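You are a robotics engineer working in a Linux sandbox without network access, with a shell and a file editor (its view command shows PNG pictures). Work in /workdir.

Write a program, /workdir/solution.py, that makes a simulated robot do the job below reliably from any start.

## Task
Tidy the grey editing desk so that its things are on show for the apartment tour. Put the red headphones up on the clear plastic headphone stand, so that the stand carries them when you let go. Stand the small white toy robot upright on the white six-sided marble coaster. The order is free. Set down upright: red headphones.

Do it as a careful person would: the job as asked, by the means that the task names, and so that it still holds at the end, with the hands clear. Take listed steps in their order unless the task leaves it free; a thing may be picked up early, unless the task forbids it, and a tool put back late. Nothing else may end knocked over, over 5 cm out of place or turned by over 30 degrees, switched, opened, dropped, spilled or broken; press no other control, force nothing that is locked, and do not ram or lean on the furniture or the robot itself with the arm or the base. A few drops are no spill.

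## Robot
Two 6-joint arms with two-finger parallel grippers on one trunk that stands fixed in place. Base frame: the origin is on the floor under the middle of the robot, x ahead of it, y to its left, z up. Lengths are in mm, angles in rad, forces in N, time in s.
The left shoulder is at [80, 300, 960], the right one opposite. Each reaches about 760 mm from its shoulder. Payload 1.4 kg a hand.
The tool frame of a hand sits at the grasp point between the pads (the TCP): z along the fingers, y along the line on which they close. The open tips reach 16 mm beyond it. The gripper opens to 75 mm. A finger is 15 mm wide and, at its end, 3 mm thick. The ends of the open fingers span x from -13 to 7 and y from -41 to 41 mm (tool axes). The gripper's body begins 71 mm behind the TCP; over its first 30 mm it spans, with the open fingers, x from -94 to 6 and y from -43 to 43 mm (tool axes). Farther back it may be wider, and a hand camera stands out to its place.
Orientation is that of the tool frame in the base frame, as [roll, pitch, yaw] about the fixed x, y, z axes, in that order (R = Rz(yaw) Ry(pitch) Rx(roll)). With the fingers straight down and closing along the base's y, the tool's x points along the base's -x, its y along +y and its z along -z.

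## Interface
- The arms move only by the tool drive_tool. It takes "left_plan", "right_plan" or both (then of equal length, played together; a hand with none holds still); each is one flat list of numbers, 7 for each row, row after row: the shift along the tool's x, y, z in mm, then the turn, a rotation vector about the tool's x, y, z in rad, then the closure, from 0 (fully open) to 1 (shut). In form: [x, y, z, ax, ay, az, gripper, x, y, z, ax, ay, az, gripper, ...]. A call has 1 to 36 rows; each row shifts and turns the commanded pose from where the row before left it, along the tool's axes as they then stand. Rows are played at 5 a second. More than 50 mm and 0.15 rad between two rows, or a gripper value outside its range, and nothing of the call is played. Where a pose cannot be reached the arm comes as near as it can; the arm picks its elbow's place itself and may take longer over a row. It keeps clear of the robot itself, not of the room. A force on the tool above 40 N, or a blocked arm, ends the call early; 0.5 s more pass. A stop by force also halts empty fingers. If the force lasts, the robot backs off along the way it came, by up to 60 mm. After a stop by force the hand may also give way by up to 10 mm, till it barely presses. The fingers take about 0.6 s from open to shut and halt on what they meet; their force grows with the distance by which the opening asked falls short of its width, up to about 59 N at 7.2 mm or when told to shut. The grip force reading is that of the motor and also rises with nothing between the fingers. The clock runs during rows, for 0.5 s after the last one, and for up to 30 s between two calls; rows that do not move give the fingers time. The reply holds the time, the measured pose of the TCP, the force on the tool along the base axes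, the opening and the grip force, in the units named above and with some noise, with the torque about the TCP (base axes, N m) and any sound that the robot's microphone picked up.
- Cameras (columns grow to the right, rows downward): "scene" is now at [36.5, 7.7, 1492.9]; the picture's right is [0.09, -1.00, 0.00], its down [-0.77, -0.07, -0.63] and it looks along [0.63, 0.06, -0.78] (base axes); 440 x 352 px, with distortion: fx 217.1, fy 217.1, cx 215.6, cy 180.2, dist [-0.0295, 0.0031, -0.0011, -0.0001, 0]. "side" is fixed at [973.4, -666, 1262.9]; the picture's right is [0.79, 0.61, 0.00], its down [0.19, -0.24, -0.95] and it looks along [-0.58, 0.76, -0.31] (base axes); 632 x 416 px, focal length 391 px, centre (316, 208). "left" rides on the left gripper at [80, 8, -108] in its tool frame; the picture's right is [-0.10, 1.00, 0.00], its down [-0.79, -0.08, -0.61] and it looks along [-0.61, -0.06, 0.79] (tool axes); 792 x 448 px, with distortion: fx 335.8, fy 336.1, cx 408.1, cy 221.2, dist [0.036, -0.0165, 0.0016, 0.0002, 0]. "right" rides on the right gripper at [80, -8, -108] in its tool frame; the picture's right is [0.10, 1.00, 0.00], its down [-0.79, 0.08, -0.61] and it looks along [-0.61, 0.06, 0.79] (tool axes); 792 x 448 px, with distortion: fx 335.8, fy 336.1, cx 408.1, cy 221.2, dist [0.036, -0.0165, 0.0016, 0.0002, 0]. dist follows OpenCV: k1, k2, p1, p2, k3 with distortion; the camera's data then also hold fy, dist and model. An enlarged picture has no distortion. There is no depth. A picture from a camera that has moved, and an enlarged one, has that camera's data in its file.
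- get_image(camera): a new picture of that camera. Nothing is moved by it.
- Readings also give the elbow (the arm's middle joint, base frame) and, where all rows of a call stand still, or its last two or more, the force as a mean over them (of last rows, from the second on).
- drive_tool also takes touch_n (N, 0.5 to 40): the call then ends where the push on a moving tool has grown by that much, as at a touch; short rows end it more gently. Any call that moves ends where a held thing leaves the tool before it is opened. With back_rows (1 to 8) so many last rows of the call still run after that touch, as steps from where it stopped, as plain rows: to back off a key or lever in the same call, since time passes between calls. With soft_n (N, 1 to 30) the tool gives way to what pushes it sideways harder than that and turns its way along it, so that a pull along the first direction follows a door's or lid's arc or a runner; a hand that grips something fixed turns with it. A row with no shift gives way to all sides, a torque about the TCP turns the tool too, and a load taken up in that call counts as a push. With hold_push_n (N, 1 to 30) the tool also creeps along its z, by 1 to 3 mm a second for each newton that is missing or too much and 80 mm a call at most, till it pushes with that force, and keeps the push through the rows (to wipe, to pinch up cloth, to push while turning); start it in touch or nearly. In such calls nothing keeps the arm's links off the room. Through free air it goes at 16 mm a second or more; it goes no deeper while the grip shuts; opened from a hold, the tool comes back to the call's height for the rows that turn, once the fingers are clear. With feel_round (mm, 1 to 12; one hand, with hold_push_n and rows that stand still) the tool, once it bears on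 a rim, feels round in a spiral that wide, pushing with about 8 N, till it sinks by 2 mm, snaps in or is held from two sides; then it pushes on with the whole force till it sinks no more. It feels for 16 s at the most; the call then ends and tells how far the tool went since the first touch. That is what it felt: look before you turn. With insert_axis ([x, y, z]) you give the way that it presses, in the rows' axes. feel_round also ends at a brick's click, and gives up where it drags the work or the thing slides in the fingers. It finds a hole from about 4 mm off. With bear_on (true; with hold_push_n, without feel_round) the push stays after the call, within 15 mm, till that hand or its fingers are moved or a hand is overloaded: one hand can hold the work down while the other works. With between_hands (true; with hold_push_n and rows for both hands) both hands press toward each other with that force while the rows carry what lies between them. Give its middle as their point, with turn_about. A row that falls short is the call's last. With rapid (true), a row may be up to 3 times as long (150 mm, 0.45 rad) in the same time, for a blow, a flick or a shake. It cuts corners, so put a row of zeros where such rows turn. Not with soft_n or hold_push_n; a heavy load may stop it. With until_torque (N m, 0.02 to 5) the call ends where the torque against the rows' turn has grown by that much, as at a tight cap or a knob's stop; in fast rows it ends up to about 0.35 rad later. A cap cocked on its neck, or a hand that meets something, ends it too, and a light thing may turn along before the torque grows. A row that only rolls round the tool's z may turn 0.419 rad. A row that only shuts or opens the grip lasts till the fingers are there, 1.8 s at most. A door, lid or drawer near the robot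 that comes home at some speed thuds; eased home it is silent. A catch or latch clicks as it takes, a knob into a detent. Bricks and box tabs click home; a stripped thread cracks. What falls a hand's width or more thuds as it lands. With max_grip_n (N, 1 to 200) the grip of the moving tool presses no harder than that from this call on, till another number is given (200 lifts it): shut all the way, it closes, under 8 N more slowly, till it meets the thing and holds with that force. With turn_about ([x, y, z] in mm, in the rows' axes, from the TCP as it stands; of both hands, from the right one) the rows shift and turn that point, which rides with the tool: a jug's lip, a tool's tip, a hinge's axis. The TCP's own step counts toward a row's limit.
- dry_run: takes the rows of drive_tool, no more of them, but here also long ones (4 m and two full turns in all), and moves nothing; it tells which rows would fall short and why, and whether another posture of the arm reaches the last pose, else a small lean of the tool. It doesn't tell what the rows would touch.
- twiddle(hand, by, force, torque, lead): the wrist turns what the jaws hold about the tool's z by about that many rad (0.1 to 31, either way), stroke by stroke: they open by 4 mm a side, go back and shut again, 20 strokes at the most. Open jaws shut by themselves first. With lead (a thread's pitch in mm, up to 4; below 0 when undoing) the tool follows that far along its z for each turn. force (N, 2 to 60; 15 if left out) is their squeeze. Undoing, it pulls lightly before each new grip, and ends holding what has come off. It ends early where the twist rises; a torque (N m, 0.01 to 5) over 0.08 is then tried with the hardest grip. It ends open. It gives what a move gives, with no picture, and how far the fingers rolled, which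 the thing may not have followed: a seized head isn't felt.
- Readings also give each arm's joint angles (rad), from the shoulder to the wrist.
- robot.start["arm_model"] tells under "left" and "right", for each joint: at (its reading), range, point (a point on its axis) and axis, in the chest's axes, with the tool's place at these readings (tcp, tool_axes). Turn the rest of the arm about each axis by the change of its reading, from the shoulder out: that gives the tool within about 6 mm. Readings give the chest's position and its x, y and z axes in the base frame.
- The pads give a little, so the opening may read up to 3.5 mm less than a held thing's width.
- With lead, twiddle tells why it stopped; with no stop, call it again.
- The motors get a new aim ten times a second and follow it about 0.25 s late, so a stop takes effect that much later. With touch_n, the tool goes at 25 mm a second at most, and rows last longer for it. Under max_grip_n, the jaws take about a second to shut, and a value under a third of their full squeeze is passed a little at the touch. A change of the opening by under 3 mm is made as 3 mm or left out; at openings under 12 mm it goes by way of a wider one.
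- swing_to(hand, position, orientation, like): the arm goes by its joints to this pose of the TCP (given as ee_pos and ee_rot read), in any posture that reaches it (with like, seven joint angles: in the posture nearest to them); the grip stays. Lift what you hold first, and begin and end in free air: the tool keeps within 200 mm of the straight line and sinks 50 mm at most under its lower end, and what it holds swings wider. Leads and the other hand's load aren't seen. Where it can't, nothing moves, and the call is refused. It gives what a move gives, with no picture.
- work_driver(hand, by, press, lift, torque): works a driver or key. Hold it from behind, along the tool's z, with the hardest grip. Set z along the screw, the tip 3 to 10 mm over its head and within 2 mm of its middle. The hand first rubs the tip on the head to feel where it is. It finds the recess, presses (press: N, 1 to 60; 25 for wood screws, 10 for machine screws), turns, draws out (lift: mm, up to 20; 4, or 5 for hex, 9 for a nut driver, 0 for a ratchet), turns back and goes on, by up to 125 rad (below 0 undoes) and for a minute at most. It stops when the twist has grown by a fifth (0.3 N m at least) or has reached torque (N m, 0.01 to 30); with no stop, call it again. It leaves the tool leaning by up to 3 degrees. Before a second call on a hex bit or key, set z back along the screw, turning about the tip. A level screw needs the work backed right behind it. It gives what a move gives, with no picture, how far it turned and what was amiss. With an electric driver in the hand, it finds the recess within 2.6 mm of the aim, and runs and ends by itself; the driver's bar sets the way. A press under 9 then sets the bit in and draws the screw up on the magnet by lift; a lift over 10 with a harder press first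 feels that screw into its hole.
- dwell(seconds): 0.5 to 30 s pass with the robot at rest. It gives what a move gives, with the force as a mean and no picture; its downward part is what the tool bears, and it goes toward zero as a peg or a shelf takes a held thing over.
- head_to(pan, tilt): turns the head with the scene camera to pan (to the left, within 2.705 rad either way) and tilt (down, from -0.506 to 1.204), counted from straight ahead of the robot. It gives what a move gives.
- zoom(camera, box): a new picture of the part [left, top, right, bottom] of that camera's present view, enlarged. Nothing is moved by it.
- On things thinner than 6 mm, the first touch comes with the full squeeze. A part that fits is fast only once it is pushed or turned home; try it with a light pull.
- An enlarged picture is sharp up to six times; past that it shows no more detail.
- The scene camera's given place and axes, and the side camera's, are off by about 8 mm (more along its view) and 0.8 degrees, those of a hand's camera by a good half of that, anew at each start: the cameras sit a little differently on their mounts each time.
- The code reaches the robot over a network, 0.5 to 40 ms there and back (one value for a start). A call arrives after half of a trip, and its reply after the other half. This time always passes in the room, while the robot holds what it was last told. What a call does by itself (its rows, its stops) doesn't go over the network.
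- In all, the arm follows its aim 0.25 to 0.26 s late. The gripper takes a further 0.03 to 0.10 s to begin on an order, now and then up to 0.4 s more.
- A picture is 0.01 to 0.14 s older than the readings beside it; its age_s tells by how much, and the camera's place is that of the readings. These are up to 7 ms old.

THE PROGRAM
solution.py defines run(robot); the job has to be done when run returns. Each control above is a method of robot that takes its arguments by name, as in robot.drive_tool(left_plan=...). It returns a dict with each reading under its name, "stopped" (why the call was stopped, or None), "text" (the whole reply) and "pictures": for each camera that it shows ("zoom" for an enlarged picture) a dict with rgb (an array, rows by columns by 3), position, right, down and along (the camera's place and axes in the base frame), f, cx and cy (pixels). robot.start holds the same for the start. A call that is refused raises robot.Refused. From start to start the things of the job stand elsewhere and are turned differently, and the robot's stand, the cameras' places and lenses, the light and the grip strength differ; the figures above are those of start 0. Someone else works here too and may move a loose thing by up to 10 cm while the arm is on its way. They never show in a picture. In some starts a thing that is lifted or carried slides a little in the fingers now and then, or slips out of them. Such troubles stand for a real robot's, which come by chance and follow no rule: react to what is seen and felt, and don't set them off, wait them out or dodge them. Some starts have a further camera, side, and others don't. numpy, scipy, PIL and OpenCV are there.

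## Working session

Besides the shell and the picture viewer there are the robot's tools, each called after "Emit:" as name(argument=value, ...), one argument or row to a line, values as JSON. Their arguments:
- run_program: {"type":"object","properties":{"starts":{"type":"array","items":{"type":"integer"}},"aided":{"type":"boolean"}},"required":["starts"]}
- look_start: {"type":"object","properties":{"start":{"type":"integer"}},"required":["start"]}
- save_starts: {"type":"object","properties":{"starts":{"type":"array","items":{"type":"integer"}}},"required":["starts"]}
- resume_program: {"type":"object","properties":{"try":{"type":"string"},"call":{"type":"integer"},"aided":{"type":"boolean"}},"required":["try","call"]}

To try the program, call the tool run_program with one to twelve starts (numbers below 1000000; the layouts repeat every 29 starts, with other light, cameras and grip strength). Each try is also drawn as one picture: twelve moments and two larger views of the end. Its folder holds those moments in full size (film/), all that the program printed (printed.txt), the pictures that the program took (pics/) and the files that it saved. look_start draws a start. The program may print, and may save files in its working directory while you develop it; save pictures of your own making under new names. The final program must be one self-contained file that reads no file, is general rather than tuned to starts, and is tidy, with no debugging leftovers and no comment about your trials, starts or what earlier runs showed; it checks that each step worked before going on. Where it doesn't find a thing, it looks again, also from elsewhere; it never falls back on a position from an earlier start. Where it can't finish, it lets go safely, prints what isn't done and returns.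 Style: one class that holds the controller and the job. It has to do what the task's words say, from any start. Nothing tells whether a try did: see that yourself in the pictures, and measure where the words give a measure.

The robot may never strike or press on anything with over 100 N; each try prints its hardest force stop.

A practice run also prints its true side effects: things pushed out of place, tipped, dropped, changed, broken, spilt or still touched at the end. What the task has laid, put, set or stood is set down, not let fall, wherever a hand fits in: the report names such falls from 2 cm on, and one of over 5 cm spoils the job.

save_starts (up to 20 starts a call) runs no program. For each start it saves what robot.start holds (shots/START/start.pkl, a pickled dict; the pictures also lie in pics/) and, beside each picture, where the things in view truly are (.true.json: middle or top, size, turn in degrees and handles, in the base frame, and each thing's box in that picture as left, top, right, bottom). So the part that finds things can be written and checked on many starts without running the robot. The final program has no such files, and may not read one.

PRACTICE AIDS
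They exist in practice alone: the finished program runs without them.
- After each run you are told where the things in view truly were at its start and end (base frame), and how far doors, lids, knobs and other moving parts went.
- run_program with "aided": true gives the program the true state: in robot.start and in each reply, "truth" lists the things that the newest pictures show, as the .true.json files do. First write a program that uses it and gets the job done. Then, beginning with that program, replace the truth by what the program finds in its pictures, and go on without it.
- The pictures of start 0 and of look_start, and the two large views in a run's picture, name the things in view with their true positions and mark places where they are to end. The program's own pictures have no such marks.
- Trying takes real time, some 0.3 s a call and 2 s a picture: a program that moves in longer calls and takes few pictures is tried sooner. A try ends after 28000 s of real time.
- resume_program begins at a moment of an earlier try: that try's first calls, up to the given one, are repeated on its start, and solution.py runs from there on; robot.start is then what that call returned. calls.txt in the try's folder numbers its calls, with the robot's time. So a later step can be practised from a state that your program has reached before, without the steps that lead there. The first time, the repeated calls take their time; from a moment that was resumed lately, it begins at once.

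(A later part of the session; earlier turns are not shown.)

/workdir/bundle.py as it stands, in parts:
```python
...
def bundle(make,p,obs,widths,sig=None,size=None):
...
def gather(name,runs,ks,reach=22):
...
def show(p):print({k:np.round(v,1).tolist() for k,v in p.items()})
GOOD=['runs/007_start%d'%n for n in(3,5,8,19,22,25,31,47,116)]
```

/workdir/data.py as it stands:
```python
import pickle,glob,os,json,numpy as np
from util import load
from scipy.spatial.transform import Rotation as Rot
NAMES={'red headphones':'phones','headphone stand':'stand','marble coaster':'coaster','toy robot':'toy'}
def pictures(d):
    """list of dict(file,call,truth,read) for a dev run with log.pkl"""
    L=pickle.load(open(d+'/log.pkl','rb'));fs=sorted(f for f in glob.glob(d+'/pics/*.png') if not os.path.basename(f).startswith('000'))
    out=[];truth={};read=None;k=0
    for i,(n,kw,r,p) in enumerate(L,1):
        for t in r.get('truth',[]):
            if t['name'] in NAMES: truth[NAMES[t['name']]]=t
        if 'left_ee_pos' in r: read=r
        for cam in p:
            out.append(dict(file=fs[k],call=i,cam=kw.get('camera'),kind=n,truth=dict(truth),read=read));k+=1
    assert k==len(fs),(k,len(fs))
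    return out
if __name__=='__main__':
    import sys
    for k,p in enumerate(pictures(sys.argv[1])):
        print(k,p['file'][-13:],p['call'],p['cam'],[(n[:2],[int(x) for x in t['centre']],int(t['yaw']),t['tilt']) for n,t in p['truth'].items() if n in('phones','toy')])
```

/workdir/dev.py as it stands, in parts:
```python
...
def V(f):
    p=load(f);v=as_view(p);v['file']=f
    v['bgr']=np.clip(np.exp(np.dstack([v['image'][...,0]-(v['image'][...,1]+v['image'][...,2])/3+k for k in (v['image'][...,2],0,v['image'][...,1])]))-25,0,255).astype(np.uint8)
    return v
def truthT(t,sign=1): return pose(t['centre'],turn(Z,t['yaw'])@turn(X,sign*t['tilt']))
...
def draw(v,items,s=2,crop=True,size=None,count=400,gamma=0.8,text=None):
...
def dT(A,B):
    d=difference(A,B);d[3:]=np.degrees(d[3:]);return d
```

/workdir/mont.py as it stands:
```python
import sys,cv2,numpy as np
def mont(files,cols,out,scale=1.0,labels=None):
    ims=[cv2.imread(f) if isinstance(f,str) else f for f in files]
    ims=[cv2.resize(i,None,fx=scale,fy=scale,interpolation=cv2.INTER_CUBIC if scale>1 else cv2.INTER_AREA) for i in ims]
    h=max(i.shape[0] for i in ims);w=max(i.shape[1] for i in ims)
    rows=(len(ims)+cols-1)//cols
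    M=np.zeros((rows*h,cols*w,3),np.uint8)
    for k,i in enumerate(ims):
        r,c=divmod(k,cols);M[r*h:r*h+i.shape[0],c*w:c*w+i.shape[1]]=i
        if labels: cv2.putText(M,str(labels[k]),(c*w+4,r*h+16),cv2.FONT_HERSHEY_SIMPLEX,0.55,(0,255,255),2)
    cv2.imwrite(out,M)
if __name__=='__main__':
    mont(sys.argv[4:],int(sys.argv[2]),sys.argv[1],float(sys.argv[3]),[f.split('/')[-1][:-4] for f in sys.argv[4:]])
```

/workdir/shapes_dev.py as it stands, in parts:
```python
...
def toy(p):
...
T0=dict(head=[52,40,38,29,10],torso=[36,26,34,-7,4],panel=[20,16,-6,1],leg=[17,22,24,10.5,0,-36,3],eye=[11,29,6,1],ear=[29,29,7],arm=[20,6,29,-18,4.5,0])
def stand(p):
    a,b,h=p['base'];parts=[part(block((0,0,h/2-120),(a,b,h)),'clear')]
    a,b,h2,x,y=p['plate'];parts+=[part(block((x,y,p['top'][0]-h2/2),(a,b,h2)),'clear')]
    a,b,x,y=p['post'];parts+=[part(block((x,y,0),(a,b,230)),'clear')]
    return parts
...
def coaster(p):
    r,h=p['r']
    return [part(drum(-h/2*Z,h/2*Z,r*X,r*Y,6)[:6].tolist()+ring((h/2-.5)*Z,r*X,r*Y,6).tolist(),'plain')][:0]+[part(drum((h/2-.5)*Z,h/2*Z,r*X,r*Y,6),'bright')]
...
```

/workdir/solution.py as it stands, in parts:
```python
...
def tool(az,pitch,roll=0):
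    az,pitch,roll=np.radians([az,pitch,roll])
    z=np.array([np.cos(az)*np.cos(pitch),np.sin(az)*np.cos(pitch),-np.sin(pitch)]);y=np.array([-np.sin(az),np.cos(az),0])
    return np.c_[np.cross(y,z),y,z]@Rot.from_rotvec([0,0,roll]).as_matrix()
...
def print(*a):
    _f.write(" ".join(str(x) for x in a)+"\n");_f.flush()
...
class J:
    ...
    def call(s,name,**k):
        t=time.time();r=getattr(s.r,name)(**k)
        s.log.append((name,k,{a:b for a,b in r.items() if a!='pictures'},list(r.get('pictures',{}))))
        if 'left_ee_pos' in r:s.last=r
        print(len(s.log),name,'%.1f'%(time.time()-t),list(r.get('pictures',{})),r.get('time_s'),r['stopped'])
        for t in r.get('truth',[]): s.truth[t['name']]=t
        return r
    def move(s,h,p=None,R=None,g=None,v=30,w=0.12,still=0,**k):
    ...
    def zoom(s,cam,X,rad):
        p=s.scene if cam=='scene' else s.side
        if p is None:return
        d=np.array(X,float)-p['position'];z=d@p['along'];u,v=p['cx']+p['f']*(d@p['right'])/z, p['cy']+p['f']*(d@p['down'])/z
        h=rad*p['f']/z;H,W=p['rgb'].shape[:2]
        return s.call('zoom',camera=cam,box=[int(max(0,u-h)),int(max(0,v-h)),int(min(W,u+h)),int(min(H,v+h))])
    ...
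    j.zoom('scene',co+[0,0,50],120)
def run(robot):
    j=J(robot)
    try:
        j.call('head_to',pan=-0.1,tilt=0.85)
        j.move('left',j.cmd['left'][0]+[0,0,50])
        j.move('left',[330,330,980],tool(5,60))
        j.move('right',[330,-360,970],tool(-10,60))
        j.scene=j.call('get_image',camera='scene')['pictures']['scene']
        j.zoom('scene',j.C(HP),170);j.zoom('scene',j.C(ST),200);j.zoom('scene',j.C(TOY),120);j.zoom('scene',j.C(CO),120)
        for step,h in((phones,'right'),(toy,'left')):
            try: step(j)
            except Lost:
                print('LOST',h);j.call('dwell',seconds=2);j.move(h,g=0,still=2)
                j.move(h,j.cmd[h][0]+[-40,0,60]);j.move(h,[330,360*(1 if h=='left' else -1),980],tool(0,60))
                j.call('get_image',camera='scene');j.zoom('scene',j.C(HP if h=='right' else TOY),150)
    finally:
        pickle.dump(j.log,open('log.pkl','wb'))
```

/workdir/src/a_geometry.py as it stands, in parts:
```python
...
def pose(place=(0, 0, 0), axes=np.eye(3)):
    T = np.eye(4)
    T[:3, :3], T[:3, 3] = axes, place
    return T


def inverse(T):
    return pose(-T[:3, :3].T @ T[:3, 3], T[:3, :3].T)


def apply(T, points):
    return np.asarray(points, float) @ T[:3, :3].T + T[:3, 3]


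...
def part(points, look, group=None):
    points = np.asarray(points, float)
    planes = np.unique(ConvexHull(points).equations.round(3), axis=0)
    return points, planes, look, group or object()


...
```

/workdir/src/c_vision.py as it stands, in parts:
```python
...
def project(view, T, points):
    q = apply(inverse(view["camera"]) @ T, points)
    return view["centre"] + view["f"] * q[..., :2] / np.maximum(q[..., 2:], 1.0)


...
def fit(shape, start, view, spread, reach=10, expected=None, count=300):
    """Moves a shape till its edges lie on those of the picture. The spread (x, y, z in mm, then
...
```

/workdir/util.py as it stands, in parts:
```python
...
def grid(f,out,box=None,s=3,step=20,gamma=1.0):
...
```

View /workdir/v/a.png

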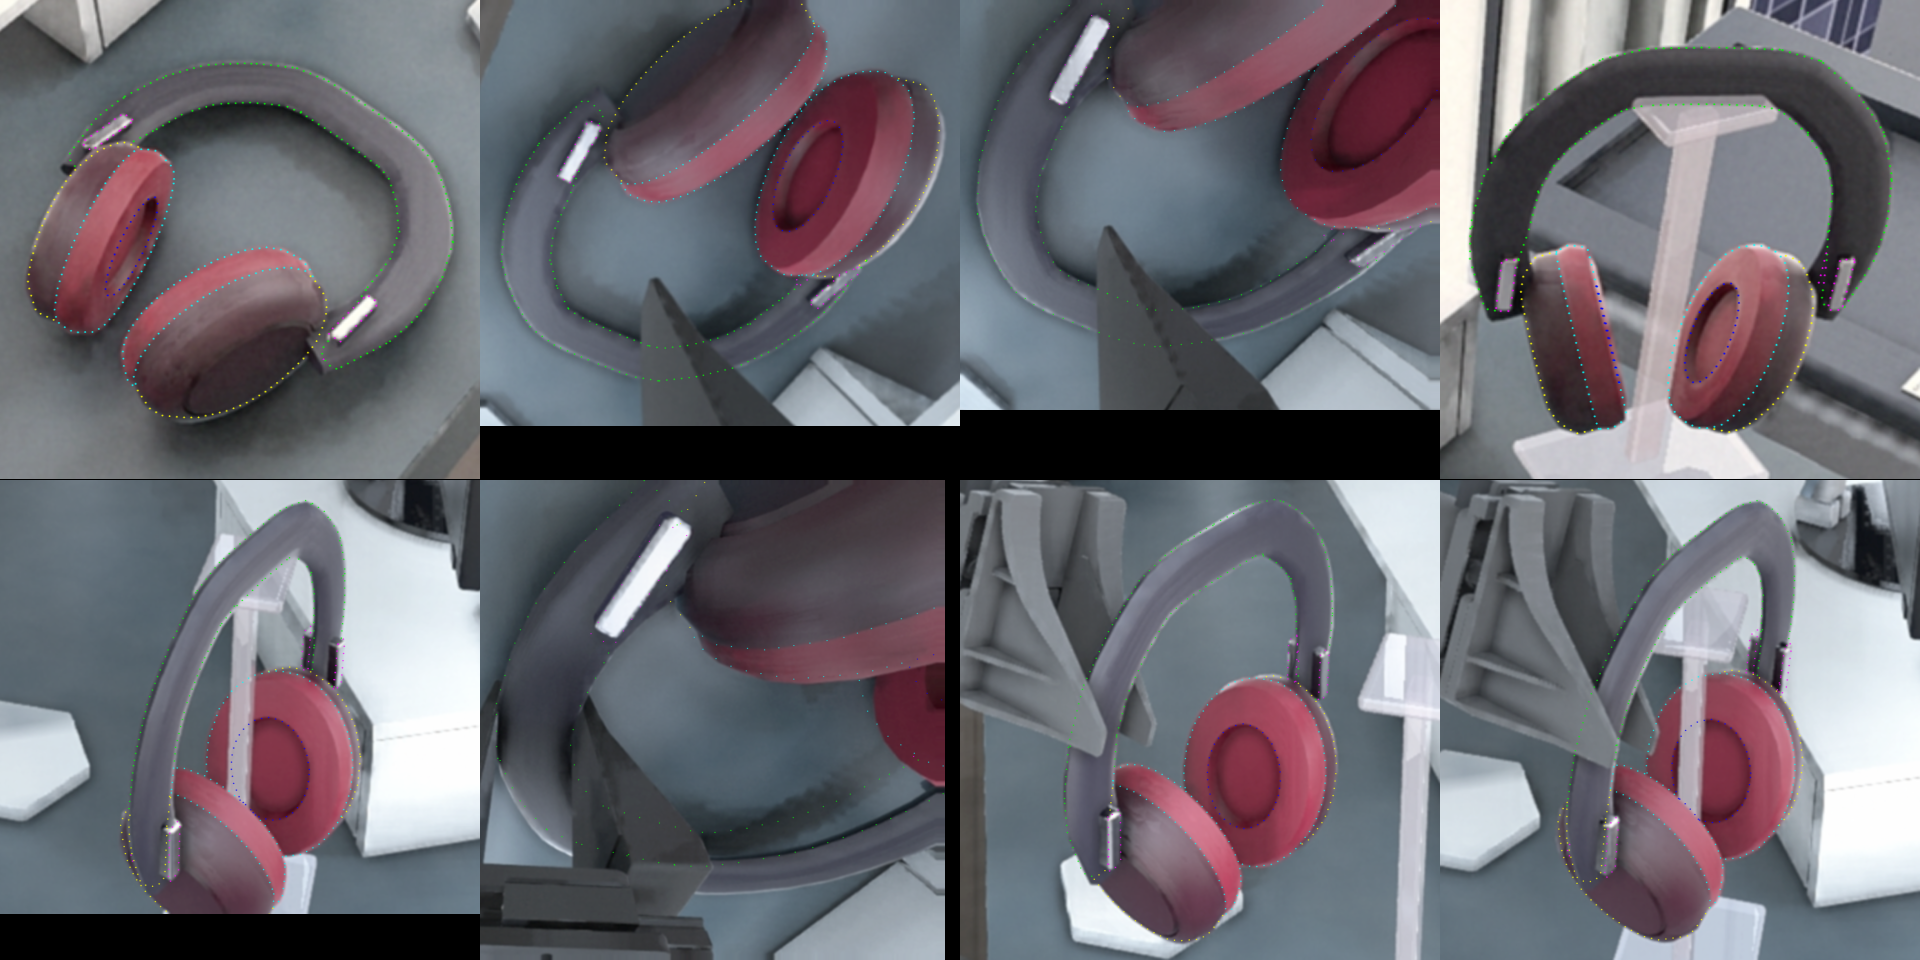

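```bash
cd /workdir; cat > t1.py <<'E'
from bundle import *
obs=gather('toy',GOOD,(3,21,22,28),25)+gather('toy',GOOD[:4],(23,24,29),25)
o=gather('toy',['runs/007_start14'],[len(pictures('runs/007_start14'))-1],25);t=o[0]['q']['truth']['toy'];print(t);o[0]['T']=o[0]['T0']=truthT(t,-1);o[0]['spread']=(8,8,8,8,8,8);obs+=o
p=bundle(S.toy,S.T0,obs,[2,2,2,1.5,1.5]+[1]*14,sig=dict(head=3,torso=3,leg=3,arm=3,ear=2,eye=1.5,panel=1.5),size=(66,42,96))
show(p);pickle.dump(p,open('toy.pkl','wb'));sh=S.toy(p)
print([round(o['sc'],2) for o in obs])
for k in range(4):print(np.mean([dT(o['T'],o['T0']) for o in obs[k:36:4]],0),np.std([dT(o['T'],o['T0']) for o in obs[k:36:4]],0))
ims=[draw(o['v'],[(sh,o['T'])],3,size=400) for o in obs[:4]+obs[36:39]+obs[-1:]]
obs=gather('stand',GOOD,(2,),25)+gather('stand',['runs/007_start%d'%n for n in(1,10,14)],(2,),25)+gather('stand',GOOD,(20,),25)
p=bundle(S.stand,S.S0,obs,[2,2,2,1.5,1.5]+[1.5]*5)
show(p);pickle.dump(p,open('stand.pkl','wb'));sh=S.stand(p)
print([round(o['sc'],2) for o in obs]);print(np.mean([dT(o['T'],o['T0']) for o in obs[:12]],0),np.std([dT(o['T'],o['T0']) for o in obs[:12]],0))
ims+=[draw(o['v'],[(sh,o['T'])],3,size=400) for o in obs[1:4]+obs[-1:]]
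obs=gather('coaster',GOOD,(4,),30);sh=S.coaster(S.C0)
for o in obs:
    T,sc=fit(sh,o['T'],o['v'],(20,20,20,1,1,3),30);print(dT(T,o['T0']),round(sc,2))
mont(ims,4,'v/a.png')
E
time python3 t1.py | grep -v '^[12][.5]* score'
```

```text
{'name': 'toy robot', 'centre': [624.0, 106.0, 879.0], 'size': [66.0, 42.0, 96.0], 'yaw': -105.0, 'tilt': 86, 'foot_top_z': [855.0, 904.0]}
{'head': [54.5, 41.5, 42.3, 27.0, 11.9], 'torso': [34.3, 25.8, 34.9, -10.1, 5.7], 'panel': [19.4, 15.1, -9.4, 0.3], 'leg': [15.9, 29.4, 20.0, 11.0, -2.3, -38.0, 2.6], 'eye': [11.0, 28.7, 6.2, 0.4], 'ear': [30.1, 27.1, 6.4], 'arm': [17.2, 5.6, 27.8, -18.5, 5.6, -3.0]}
[0.78, 0.7, 0.73, 0.68, 0.74, 0.63, 0.67, 0.65, 0.78, 0.62, 0.65, 0.62, 0.77, 0.65, 0.74, 0.67, 0.74, 0.67, 0.68, 0.68, 0.79, 0.7, 0.71, 0.7, 0.77, 0.2, 0.17, 0.25, 0.75, 0.67, 0.69, 0.67, 0.23, 0.7, 0.72, 0.25, 0.63, 0.34, 0.74, 0.6, 0.26, 0.72, 0.58, 0.21, 0.76, 0.61, 0.27, 0.72, 0.6]
[-0.2 -2.6  3.   0.2  0.5 -0.2] [7.1 9.4 4.1 0.5 0.2 0.3]
[-0.4 -0.9  3.5 -0.8 -0.4 -0.3] [5.7 3.6 8.  2.1 1.5 1.2]
[ 1.5  1.8  3.1  0.1 -0.  -0.7] [5.2 2.6 6.9 1.9 1.3 1.1]
[-1.  -0.8  5.4 -1.1  0.3 -0.4] [7.1 5.6 5.6 1.7 1.6 1.2]
{'base': [123.8, 79.9, 4.1], 'plate': [59.0, 43.4, 5.8, -0.4, 0.2], 'post': [17.3, 9.3, -0.1, 0.1], 'top': [118.5]}
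[0.9, 0.9, 0.86, 0.88, 0.91, 0.89, 0.89, 0.89, 0.87, 0.89, 0.92, 0.88, 0.31, 0.4, 0.46, 0.37, 0.42, 0.3, 0.31, 0.38, 0.44]
[ 1.3 -0.5  3.   0.  -0.6 -0.4] [8.7 8.4 8.1 0.5 0.3 0.5]
[-16.8  20.6  11.    0.9   0.4   0.5] 0.95
[-5.9 -4.5 11.4  0.2  0.6 -0.9] 0.95
[ 2.6 -9.5 16.1  0.7  0.4 -0.3] 0.86
[-5.4  4.5  3.8  0.9  0.6 -0.7] 0.96
[-10.7   4.1  20.1   0.2   0.1  -0.5] 0.96
[-14.9   5.2  18.3   0.5   0.3  -0.2] 0.96
[ -2.9 -12.7   8.5  -0.4  -0.2  -1.2] 0.92
[-20.5  -5.    9.    0.6   0.4  -1. ] 0.96
[ 1.6  4.5 33.5 -0.7 -0.6  0.4] 0.96
real	0m33.725s
user	0m33.038s
sys	0m0.335s
```

View /workdir/v/a.png

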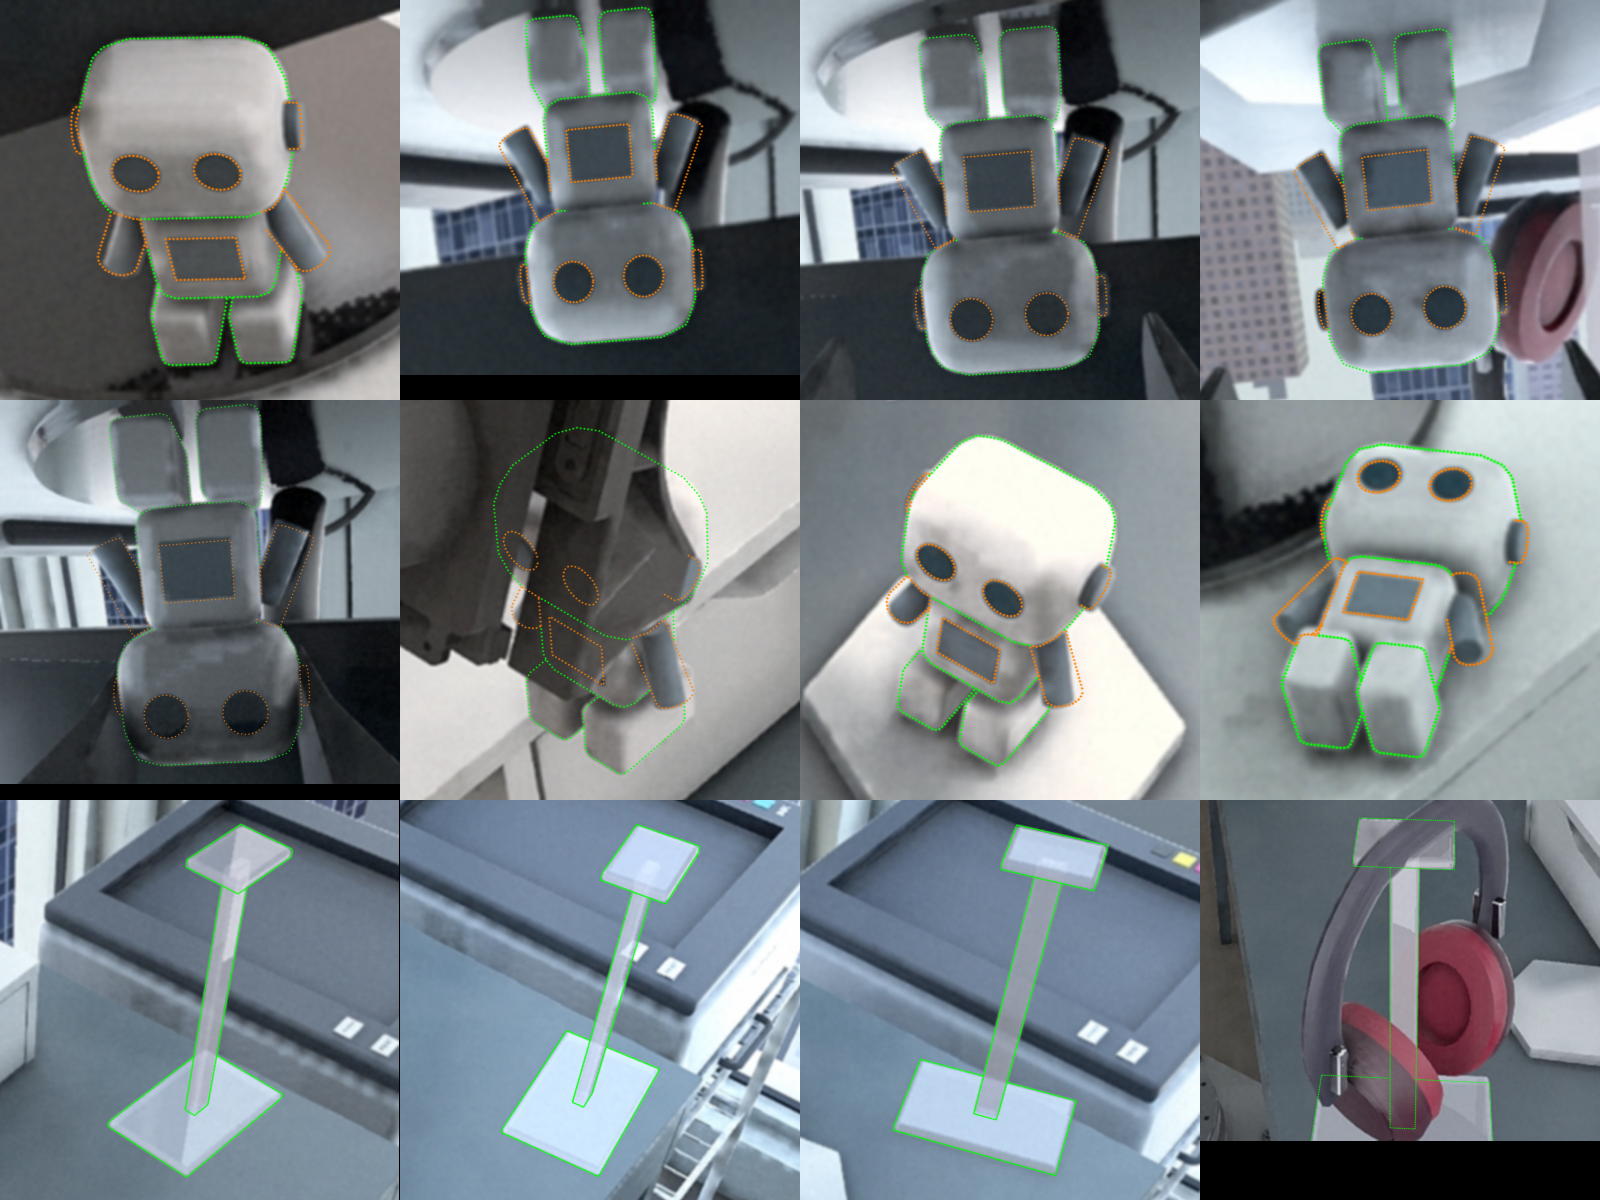

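```bash
cd /workdir; cp solution.py aided_v1.py; python3 - <<'E'
s=open('aided_v1.py').read()
s=s[:s.index('def run(robot)')]+'''
def run(robot):
    j=J(robot)
    try:
        j.call('head_to',pan=-0.1,tilt=0.85)
        j.move('left',j.cmd['left'][0]+[0,0,50])
        j.move('left',[330,330,980],tool(5,60))
        j.move('right',[330,-360,970],tool(-10,60))
        j.scene=j.call('get_image',camera='scene')['pictures']['scene']
        j.call('zoom',camera='scene',box=[120,95,330,263])
        j.call('zoom',camera='scene',box=[0,20,260,228])
        j.call('get_image',camera='side')
        j.move('right',[400,-150,1020],tool(30,30))
        for roll in (43,-47):
            j.move('right',[420,60,1050],tool(80,0,roll))
            j.zoom('scene',[420,-30,1050],190);j.zoom('side',[420,-30,1050],190);j.call('get_image',camera='right')
        j.move('right',g=0.6,still=3);j.call('get_image',camera='right');j.zoom('scene',[420,-30,1050],190)
    finally:
        pickle.dump(j.log,open('log.pkl','wb'))
'''
open('solution.py','w').write(s)
E
```

```text
(no output)
```

Emit:
run_program(
  starts=[0],
  aided=true,
)

```text
start 0: the program ran to its end; ended at 15 s after 20 calls; force stops 0; side effects: none; picture: runs/008_start0/film.png
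truly, at the start (base frame, mm): red headphones middle [425.0, 28.0, 794.0], turned 45.0 degrees; headphone stand middle [634.0, -265.0, 880.0], turned -151.0 degrees; toy robot middle [674.0, 172.0, 917.0], turned -93.0 degrees; marble coaster middle [695.0, -104.0, 765.0], turned 142.0 degrees; wide video plug middle [273.0, 416.0, 764.0], turned -148.0 degrees; left monitor middle [356.0, 580.0, 935.0], turned -26.0 degrees; memory stick middle [208.0, 530.0, 864.0], turned -41.0 degrees; left monitor screen middle [347.0, 563.0, 1080.0], turned to -0.0 degrees (shut -2.0, open 18.0); right desk drawer middle [560.0, -45.0, 683.0], slid to 0.0 (shut 0.0, open 180.0); right monitor middle [744.0, 192.0, 935.0], turned -66.0 degrees; right monitor screen middle [726.0, 186.0, 1080.0], turned to -0.0 degrees (shut -2.0, open 18.0); left white drawer middle [192.0, 637.0, 792.0], slid to 0.0 (shut 0.0, open 180.0); card reader middle [192.0, 656.0, 868.0], turned -57.0 degrees; plug adapter middle [122.0, 631.0, 863.0], turned -20.0 degrees; right white drawer middle [759.0, 70.0, 792.0], slid to 0.0 (shut 0.0, open 180.0)
truly, at the end (base frame, mm): red headphones middle [425.0, 28.0, 794.0], turned 45.0 degrees; headphone stand middle [634.0, -265.0, 880.0], turned -151.0 degrees; toy robot middle [674.0, 172.0, 917.0], turned -93.0 degrees; marble coaster middle [695.0, -104.0, 765.0], turned 142.0 degrees; wide video plug middle [273.0, 416.0, 764.0], turned -148.0 degrees; wide video plug middle [343.0, 432.0, 764.0], turned 144.0 degrees; video cable middle [390.0, 434.0, 763.0]; left monitor screen middle [347.0, 563.0, 1080.0], turned to -0.0 degrees (shut -2.0, open 18.0); memory stick middle [208.0, 530.0, 864.0], turned -41.0 degrees; left monitor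 middle [356.0, 580.0, 935.0], turned -26.0 degrees; right monitor screen middle [726.0, 186.0, 1080.0], turned to -0.0 degrees (shut -2.0, open 18.0); card reader middle [192.0, 656.0, 868.0], turned -57.0 degrees; right monitor middle [744.0, 192.0, 935.0], turned -66.0 degrees; left white drawer middle [192.0, 637.0, 792.0], slid to 0.0 (shut 0.0, open 180.0); plug adapter middle [122.0, 631.0, 863.0], turned -20.0 degrees; right desk drawer middle [560.0, -45.0, 683.0], slid to 0.0 (shut 0.0, open 180.0)
truly, parts that move: left monitor screen turns from -2 (shut) to 18 (open) degrees: -0 at the start, -0 to -0 on the way, -0 at the end; right desk drawer slides from 0 (shut) to 180 (open) mm: 0 at the start, 0 to 0 on the way, 0 at the end; right monitor screen turns from -2 (shut) to 18 (open) degrees: -0 at the start, -0 to -0 on the way, -0 at the end; left white drawer slides from 0 (shut) to 180 (open) mm: 0 at the start, 0 to 0 on the way, 0 at the end; right white drawer slides from 0 (shut) to 180 (open) mm: 0 at the start, 0 to 0 on the way, 0 at the end; left monitor power button slides from 0 (shut) to 2 (open) mm: -0 at the start, -0 to -0 on the way, -0 at the end; right monitor power button slides from 0 (shut) to 2 (open) mm: -0 at the start, -0 to -0 on the way, -0 at the end
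```

```bash
cd /workdir; python3 data.py runs/008_start0 | cut -c1-30; grep -A1 'right cmd' runs/008_start0/dev.txt | grep cmd | cut -c1-150; cat > t1.py <<'E'
from dev import *
from util import grid
ps=pictures('runs/008_start0')
def tcp(q,h='right'):return pose(q['read'][h+'_ee_pos'],Rotation.from_euler('xyz',q['read'][h+'_ee_rot']).as_matrix())
def ortho(v,T,a,b,ra,rb,s=2.5,off=0):
    A,B=np.meshgrid(np.arange(ra[0],ra[1],1/s),np.arange(rb[0],rb[1],1/s))
    px=project(v,T,A[...,None]*a+B[...,None]*b+off).astype(np.float32)
    im=cv2.remap((255*(v['bgr']/255.)**.55).astype(np.uint8),px,None,cv2.INTER_CUBIC)
    for x in range(ra[0],ra[1],20):
        cv2.putText(im,str(x),(int((x-ra[0])*s)-10,12),0,.4,(0,255,255),1)
        for y in range(rb[0],rb[1],20):cv2.circle(im,(int((x-ra[0])*s),int((y-rb[0])*s)),2 if x==0 or y==0 else 1,(0,255,0),-1)
    for y in range(rb[0],rb[1],20):cv2.putText(im,str(y),(0,int((y-rb[0])*s)+4),0,.4,(0,255,255),1)
    return im
o=[]
for k in (4,7,11):
    v=V(ps[k]['file']);T=tcp(ps[k]);e=apply(inverse(T),v['camera'][:3,3]);print(e)
    o.append(ortho(v,T,Z,X if abs(e[1])>abs(e[0]) else Y,(-280,60),(-140,140)))
o.append(cv2.imread(ps[9]['file']))
mont(o,2,'v/a.png')
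E
python3 t1.py
```

```text
0 006_scene.png 5 scene [('ph'
1 /007_zoom.png 6 scene [('ph'
2 /008_zoom.png 7 scene [('ph'
3 /009_side.png 8 side [('ph',
4 /012_zoom.png 11 scene [('ph
5 /013_zoom.png 12 side [('ph'
6 014_right.png 13 right [('ph
7 /017_zoom.png 15 scene [('ph
8 /018_zoom.png 16 side [('ph'
9 019_right.png 17 right [('ph
10 021_right.png 19 right [('p
11 /022_zoom.png 20 scene [('p
    right cmd [ 330. -360.  970.] err [-0.8  0.1 -1.8] [-0.3  0.1 -0.2] F [2.9, 0.9, 3.6] gap 75.1 0.1
    right cmd [ 400. -150. 1020.] err [0.5 0.9 2.8] [ 0.2 -0.1 -0.8] F [-1.7, -1.4, -0.1] gap 75.1 0.1
    right cmd [ 420.   60. 1050.] err [ 2.3 -2.2  1.6] [-0.3  0.1 -0.8] F [-2.5, -2.0, 0.9] gap 75.1 0.1
    right cmd [ 420.   60. 1050.] err [ 1.7  0.3 -3.2] [-0.2  1.   0.2] F [3.8, 1.4, 0.4] gap 75.1 0.0
    right cmd [ 420.   60. 1050.] err [ 1.5  0.6 -3.6] [-0.2  0.8 -0.1] F [2.4, 2.1, 0.4] gap 30.3 0.1
[ -76.   569.1 -139.4]
[-574.7  -68.5 -135.5]
[-573.9  -71.8 -137.9]
```

View /workdir/v/a.png

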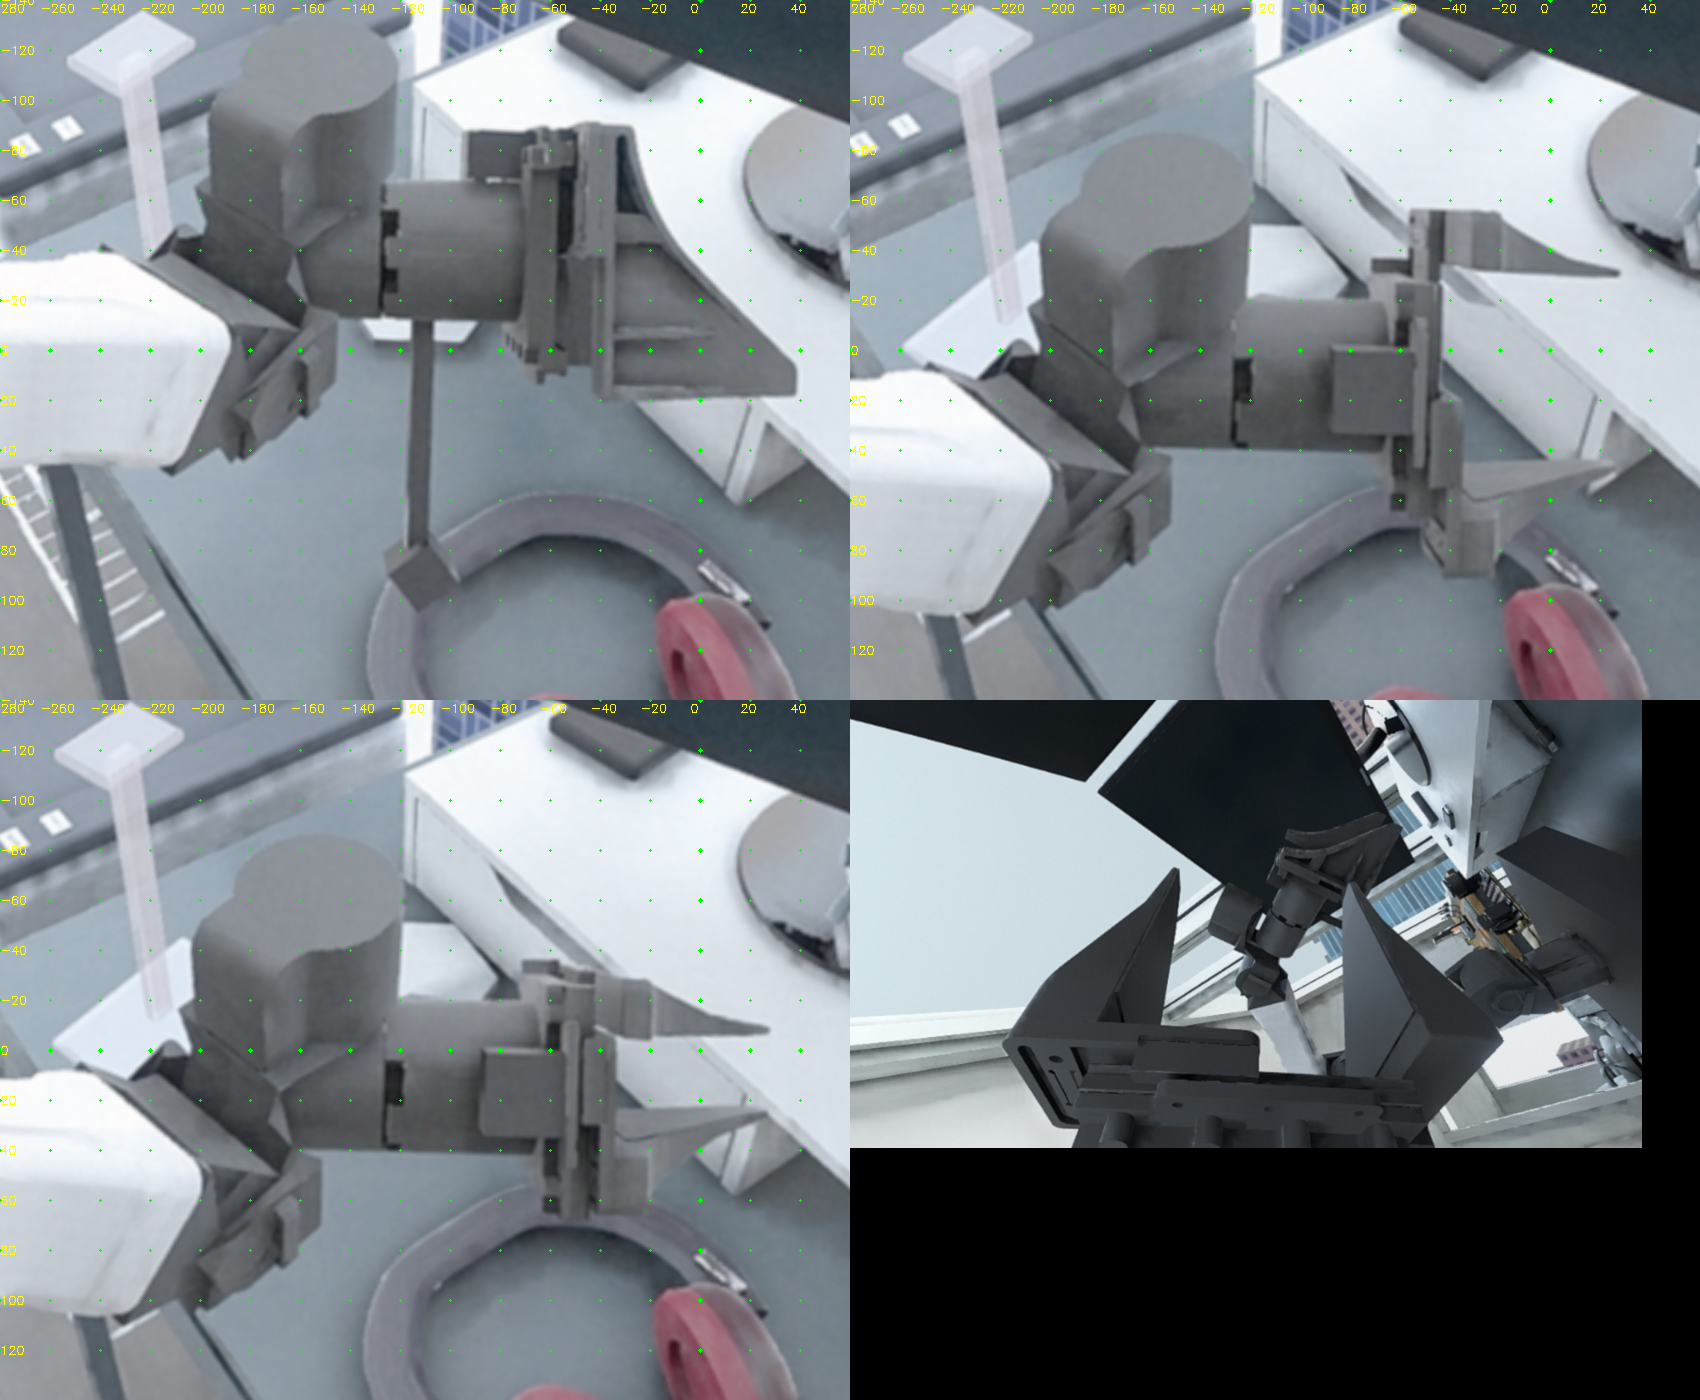

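```bash
cd /workdir; cat >> shapes_dev.py <<'E'
def fingers(p,gap=75.):
    parts=[]
    for s in (1,-1):
        pts=[]
        for z,x0,x1,t in p['f']:
            pts+=[(x,s*(gap/2+y),z) for x in(x0,x1) for y in(0,t)]
        parts.append(part(pts,'plain'))
    return parts
F0=dict(f=[[16,-6,7,3],[-42,-56,7,22]])
E
cat > t1.py <<'E'
from bundle import *
obs=[]
for d in GOOD+['runs/007_start%d'%n for n in(1,10,14)]:
    ps=pictures(d)
    for k in (5,21,28):
        if k>=len(ps) or ps[k]['cam'] not in('left','right'):continue
        q=ps[k];h=q['cam'];T=pose(q['read'][h+'_ee_pos'],Rotation.from_euler('xyz',q['read'][h+'_ee_rot']).as_matrix())
        if q['read'][h+'_finger_gap']<74:continue
        v=V(q['file']);v['camera']=inverse(T)@v['camera'];v['open'][340:]=0
        obs.append(dict(v=v,T=pose(),T0=pose(),spread=(4,4,4,.5,.5,.5),reach=25,q=q))
p=bundle(S.fingers,S.F0,obs,[3,3,2,2,2,1,1,1,1,1,1],sig=dict(f=[[1,4,2,1],[5,10,3,5]]))
show(p);sh=S.fingers(p)
for o in obs:print(o['q']['file'][5:],o['q']['cam'],dT(o['T'],o['T0']),round(o['sc'],2))
mont([draw(o['v'],[(sh,o['T'])],2,size=600) for o in obs[:6]],3,'v/a.png')
ps=pictures('runs/008_start0')
from util import grid
a=grid(ps[1]['file'],None,s=2,step=20);b=grid(ps[2]['file'],None,s=2,step=20)
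cv2.imwrite('v/b.png',np.hstack([a,b]))
E
time python3 t1.py | grep -v '^[123][.5]* score'
```

```text
{'f': [[15.9, -6.7, 3.7, 0.6], [-48.9, -50.5, 9.1, 20.4]]}
007_start3/pics/012_right.png right [-5.2  1.3 -1.6  0.1  0.   0. ] 0.57
007_start3/pics/058_left.png left [-3.3 -4.7 -3.7 -0.  -0.2  0. ] 0.62
007_start3/pics/084_left.png left [-3.4 -4.6 -4.5 -0.2 -0.1 -0.1] 0.58
007_start5/pics/012_right.png right [ 1.3  4.1 -1.5 -0.  -0.2  0.1] 0.54
007_start5/pics/060_left.png left [ 4.8 -1.8  1.3  0.1  0.2 -0. ] 0.57
007_start5/pics/087_left.png left [ 4.9 -1.6  0.2 -0.2  0.1  0.1] 0.61
007_start8/pics/012_right.png right [-0.8 -1.3 -1.  -0.4  0.   0.3] 0.57
007_start8/pics/057_left.png left [-6.4  1.3 10.4  1.   0.1 -0.4] 0.57
007_start8/pics/084_left.png left [-7.9  2.1 11.3 -0.  -0.3  0. ] 0.44
007_start19/pics/012_right.png right [-2.   0.3 -1.2 -0.3 -0.2  0.2] 0.6
007_start19/pics/059_left.png left [ 2.   2.3 -7.4  0.3  0.  -0.1] 0.59
007_start19/pics/085_left.png left [-0.9  0.  -0.1  1.5 -0.2 -0.6] 0.49
007_start22/pics/011_right.png right [-1.1  2.  -8.2  0.3 -0.1 -0. ] 0.58
007_start22/pics/059_left.png left [-5.5  1.6  3.   0.7 -0.1 -0.3] 0.59
007_start22/pics/085_left.png left [-8.5 -0.2  8.2  1.3 -0.2 -0.4] 0.51
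007_start25/pics/012_right.png right [-2.6  3.3 -6.6 -0.2 -0.2  0.1] 0.59
007_start25/pics/060_left.png left [-2.1  4.7 -4.2  0.1  0.1 -0. ] 0.63
007_start25/pics/086_left.png left [-2.1  4.3 -4.9  0.  -0.   0. ] 0.67
007_start31/pics/012_right.png right [-7.9  1.   1.5  0.1 -0.4  0. ] 0.59
007_start31/pics/058_left.png left [-0.4 -1.3 -3.7  0.2 -0.1 -0. ] 0.62
007_start31/pics/084_left.png left [-8.4 -6.1  9.1  0.1  0.2 -0. ] 0.55
007_start47/pics/012_right.png right [ 3.1  4.8 -8.6 -0.  -0.1 -0. ] 0.57
007_start47/pics/058_left.png left [ 7.7  0.3 -5.5 -0.   0.1  0.1] 0.6
007_start47/pics/084_left.png left [ 5.9 -1.7 -0.3  0.7 -0.1 -0.3] 0.55
007_start116/pics/012_right.png right [ 2.7 -4.9 -8.  -0.   0.   0.1] 0.56
007_start116/pics/058_left.png left [-3.5  4.6  4.8  0.3 -0.  -0.1] 0.61
007_start116/pics/084_left.png left [-3.2  4.9  4.2  0.3 -0.1 -0.1] 0.58
007_start1/pics/012_right.png right [ 5.7 -3.6 -5.8  0.3  0.  -0.1] 0.59
007_start1/pics/059_left.png left [-0.9 -2.6 -1.5  0.   0.1 -0.1] 0.62
007_start1/pics/085_left.png left [-0.3 -2.1 -2.7 -0.2  0.  -0. ] 0.66
007_start10/pics/012_right.png right [-4.7 -4.8 -3.3 -0.1  0.1  0.1] 0.6
007_start14/pics/012_right.png right [ 5.8 -0.  -7.3 -0.1  0.3  0.1] 0.57
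007_start14/pics/058_left.png left [-1.5  3.1  9.6  0.   0.   0.2] 0.55
real	0m6.714s
user	0m6.658s
sys	0m0.274s
```

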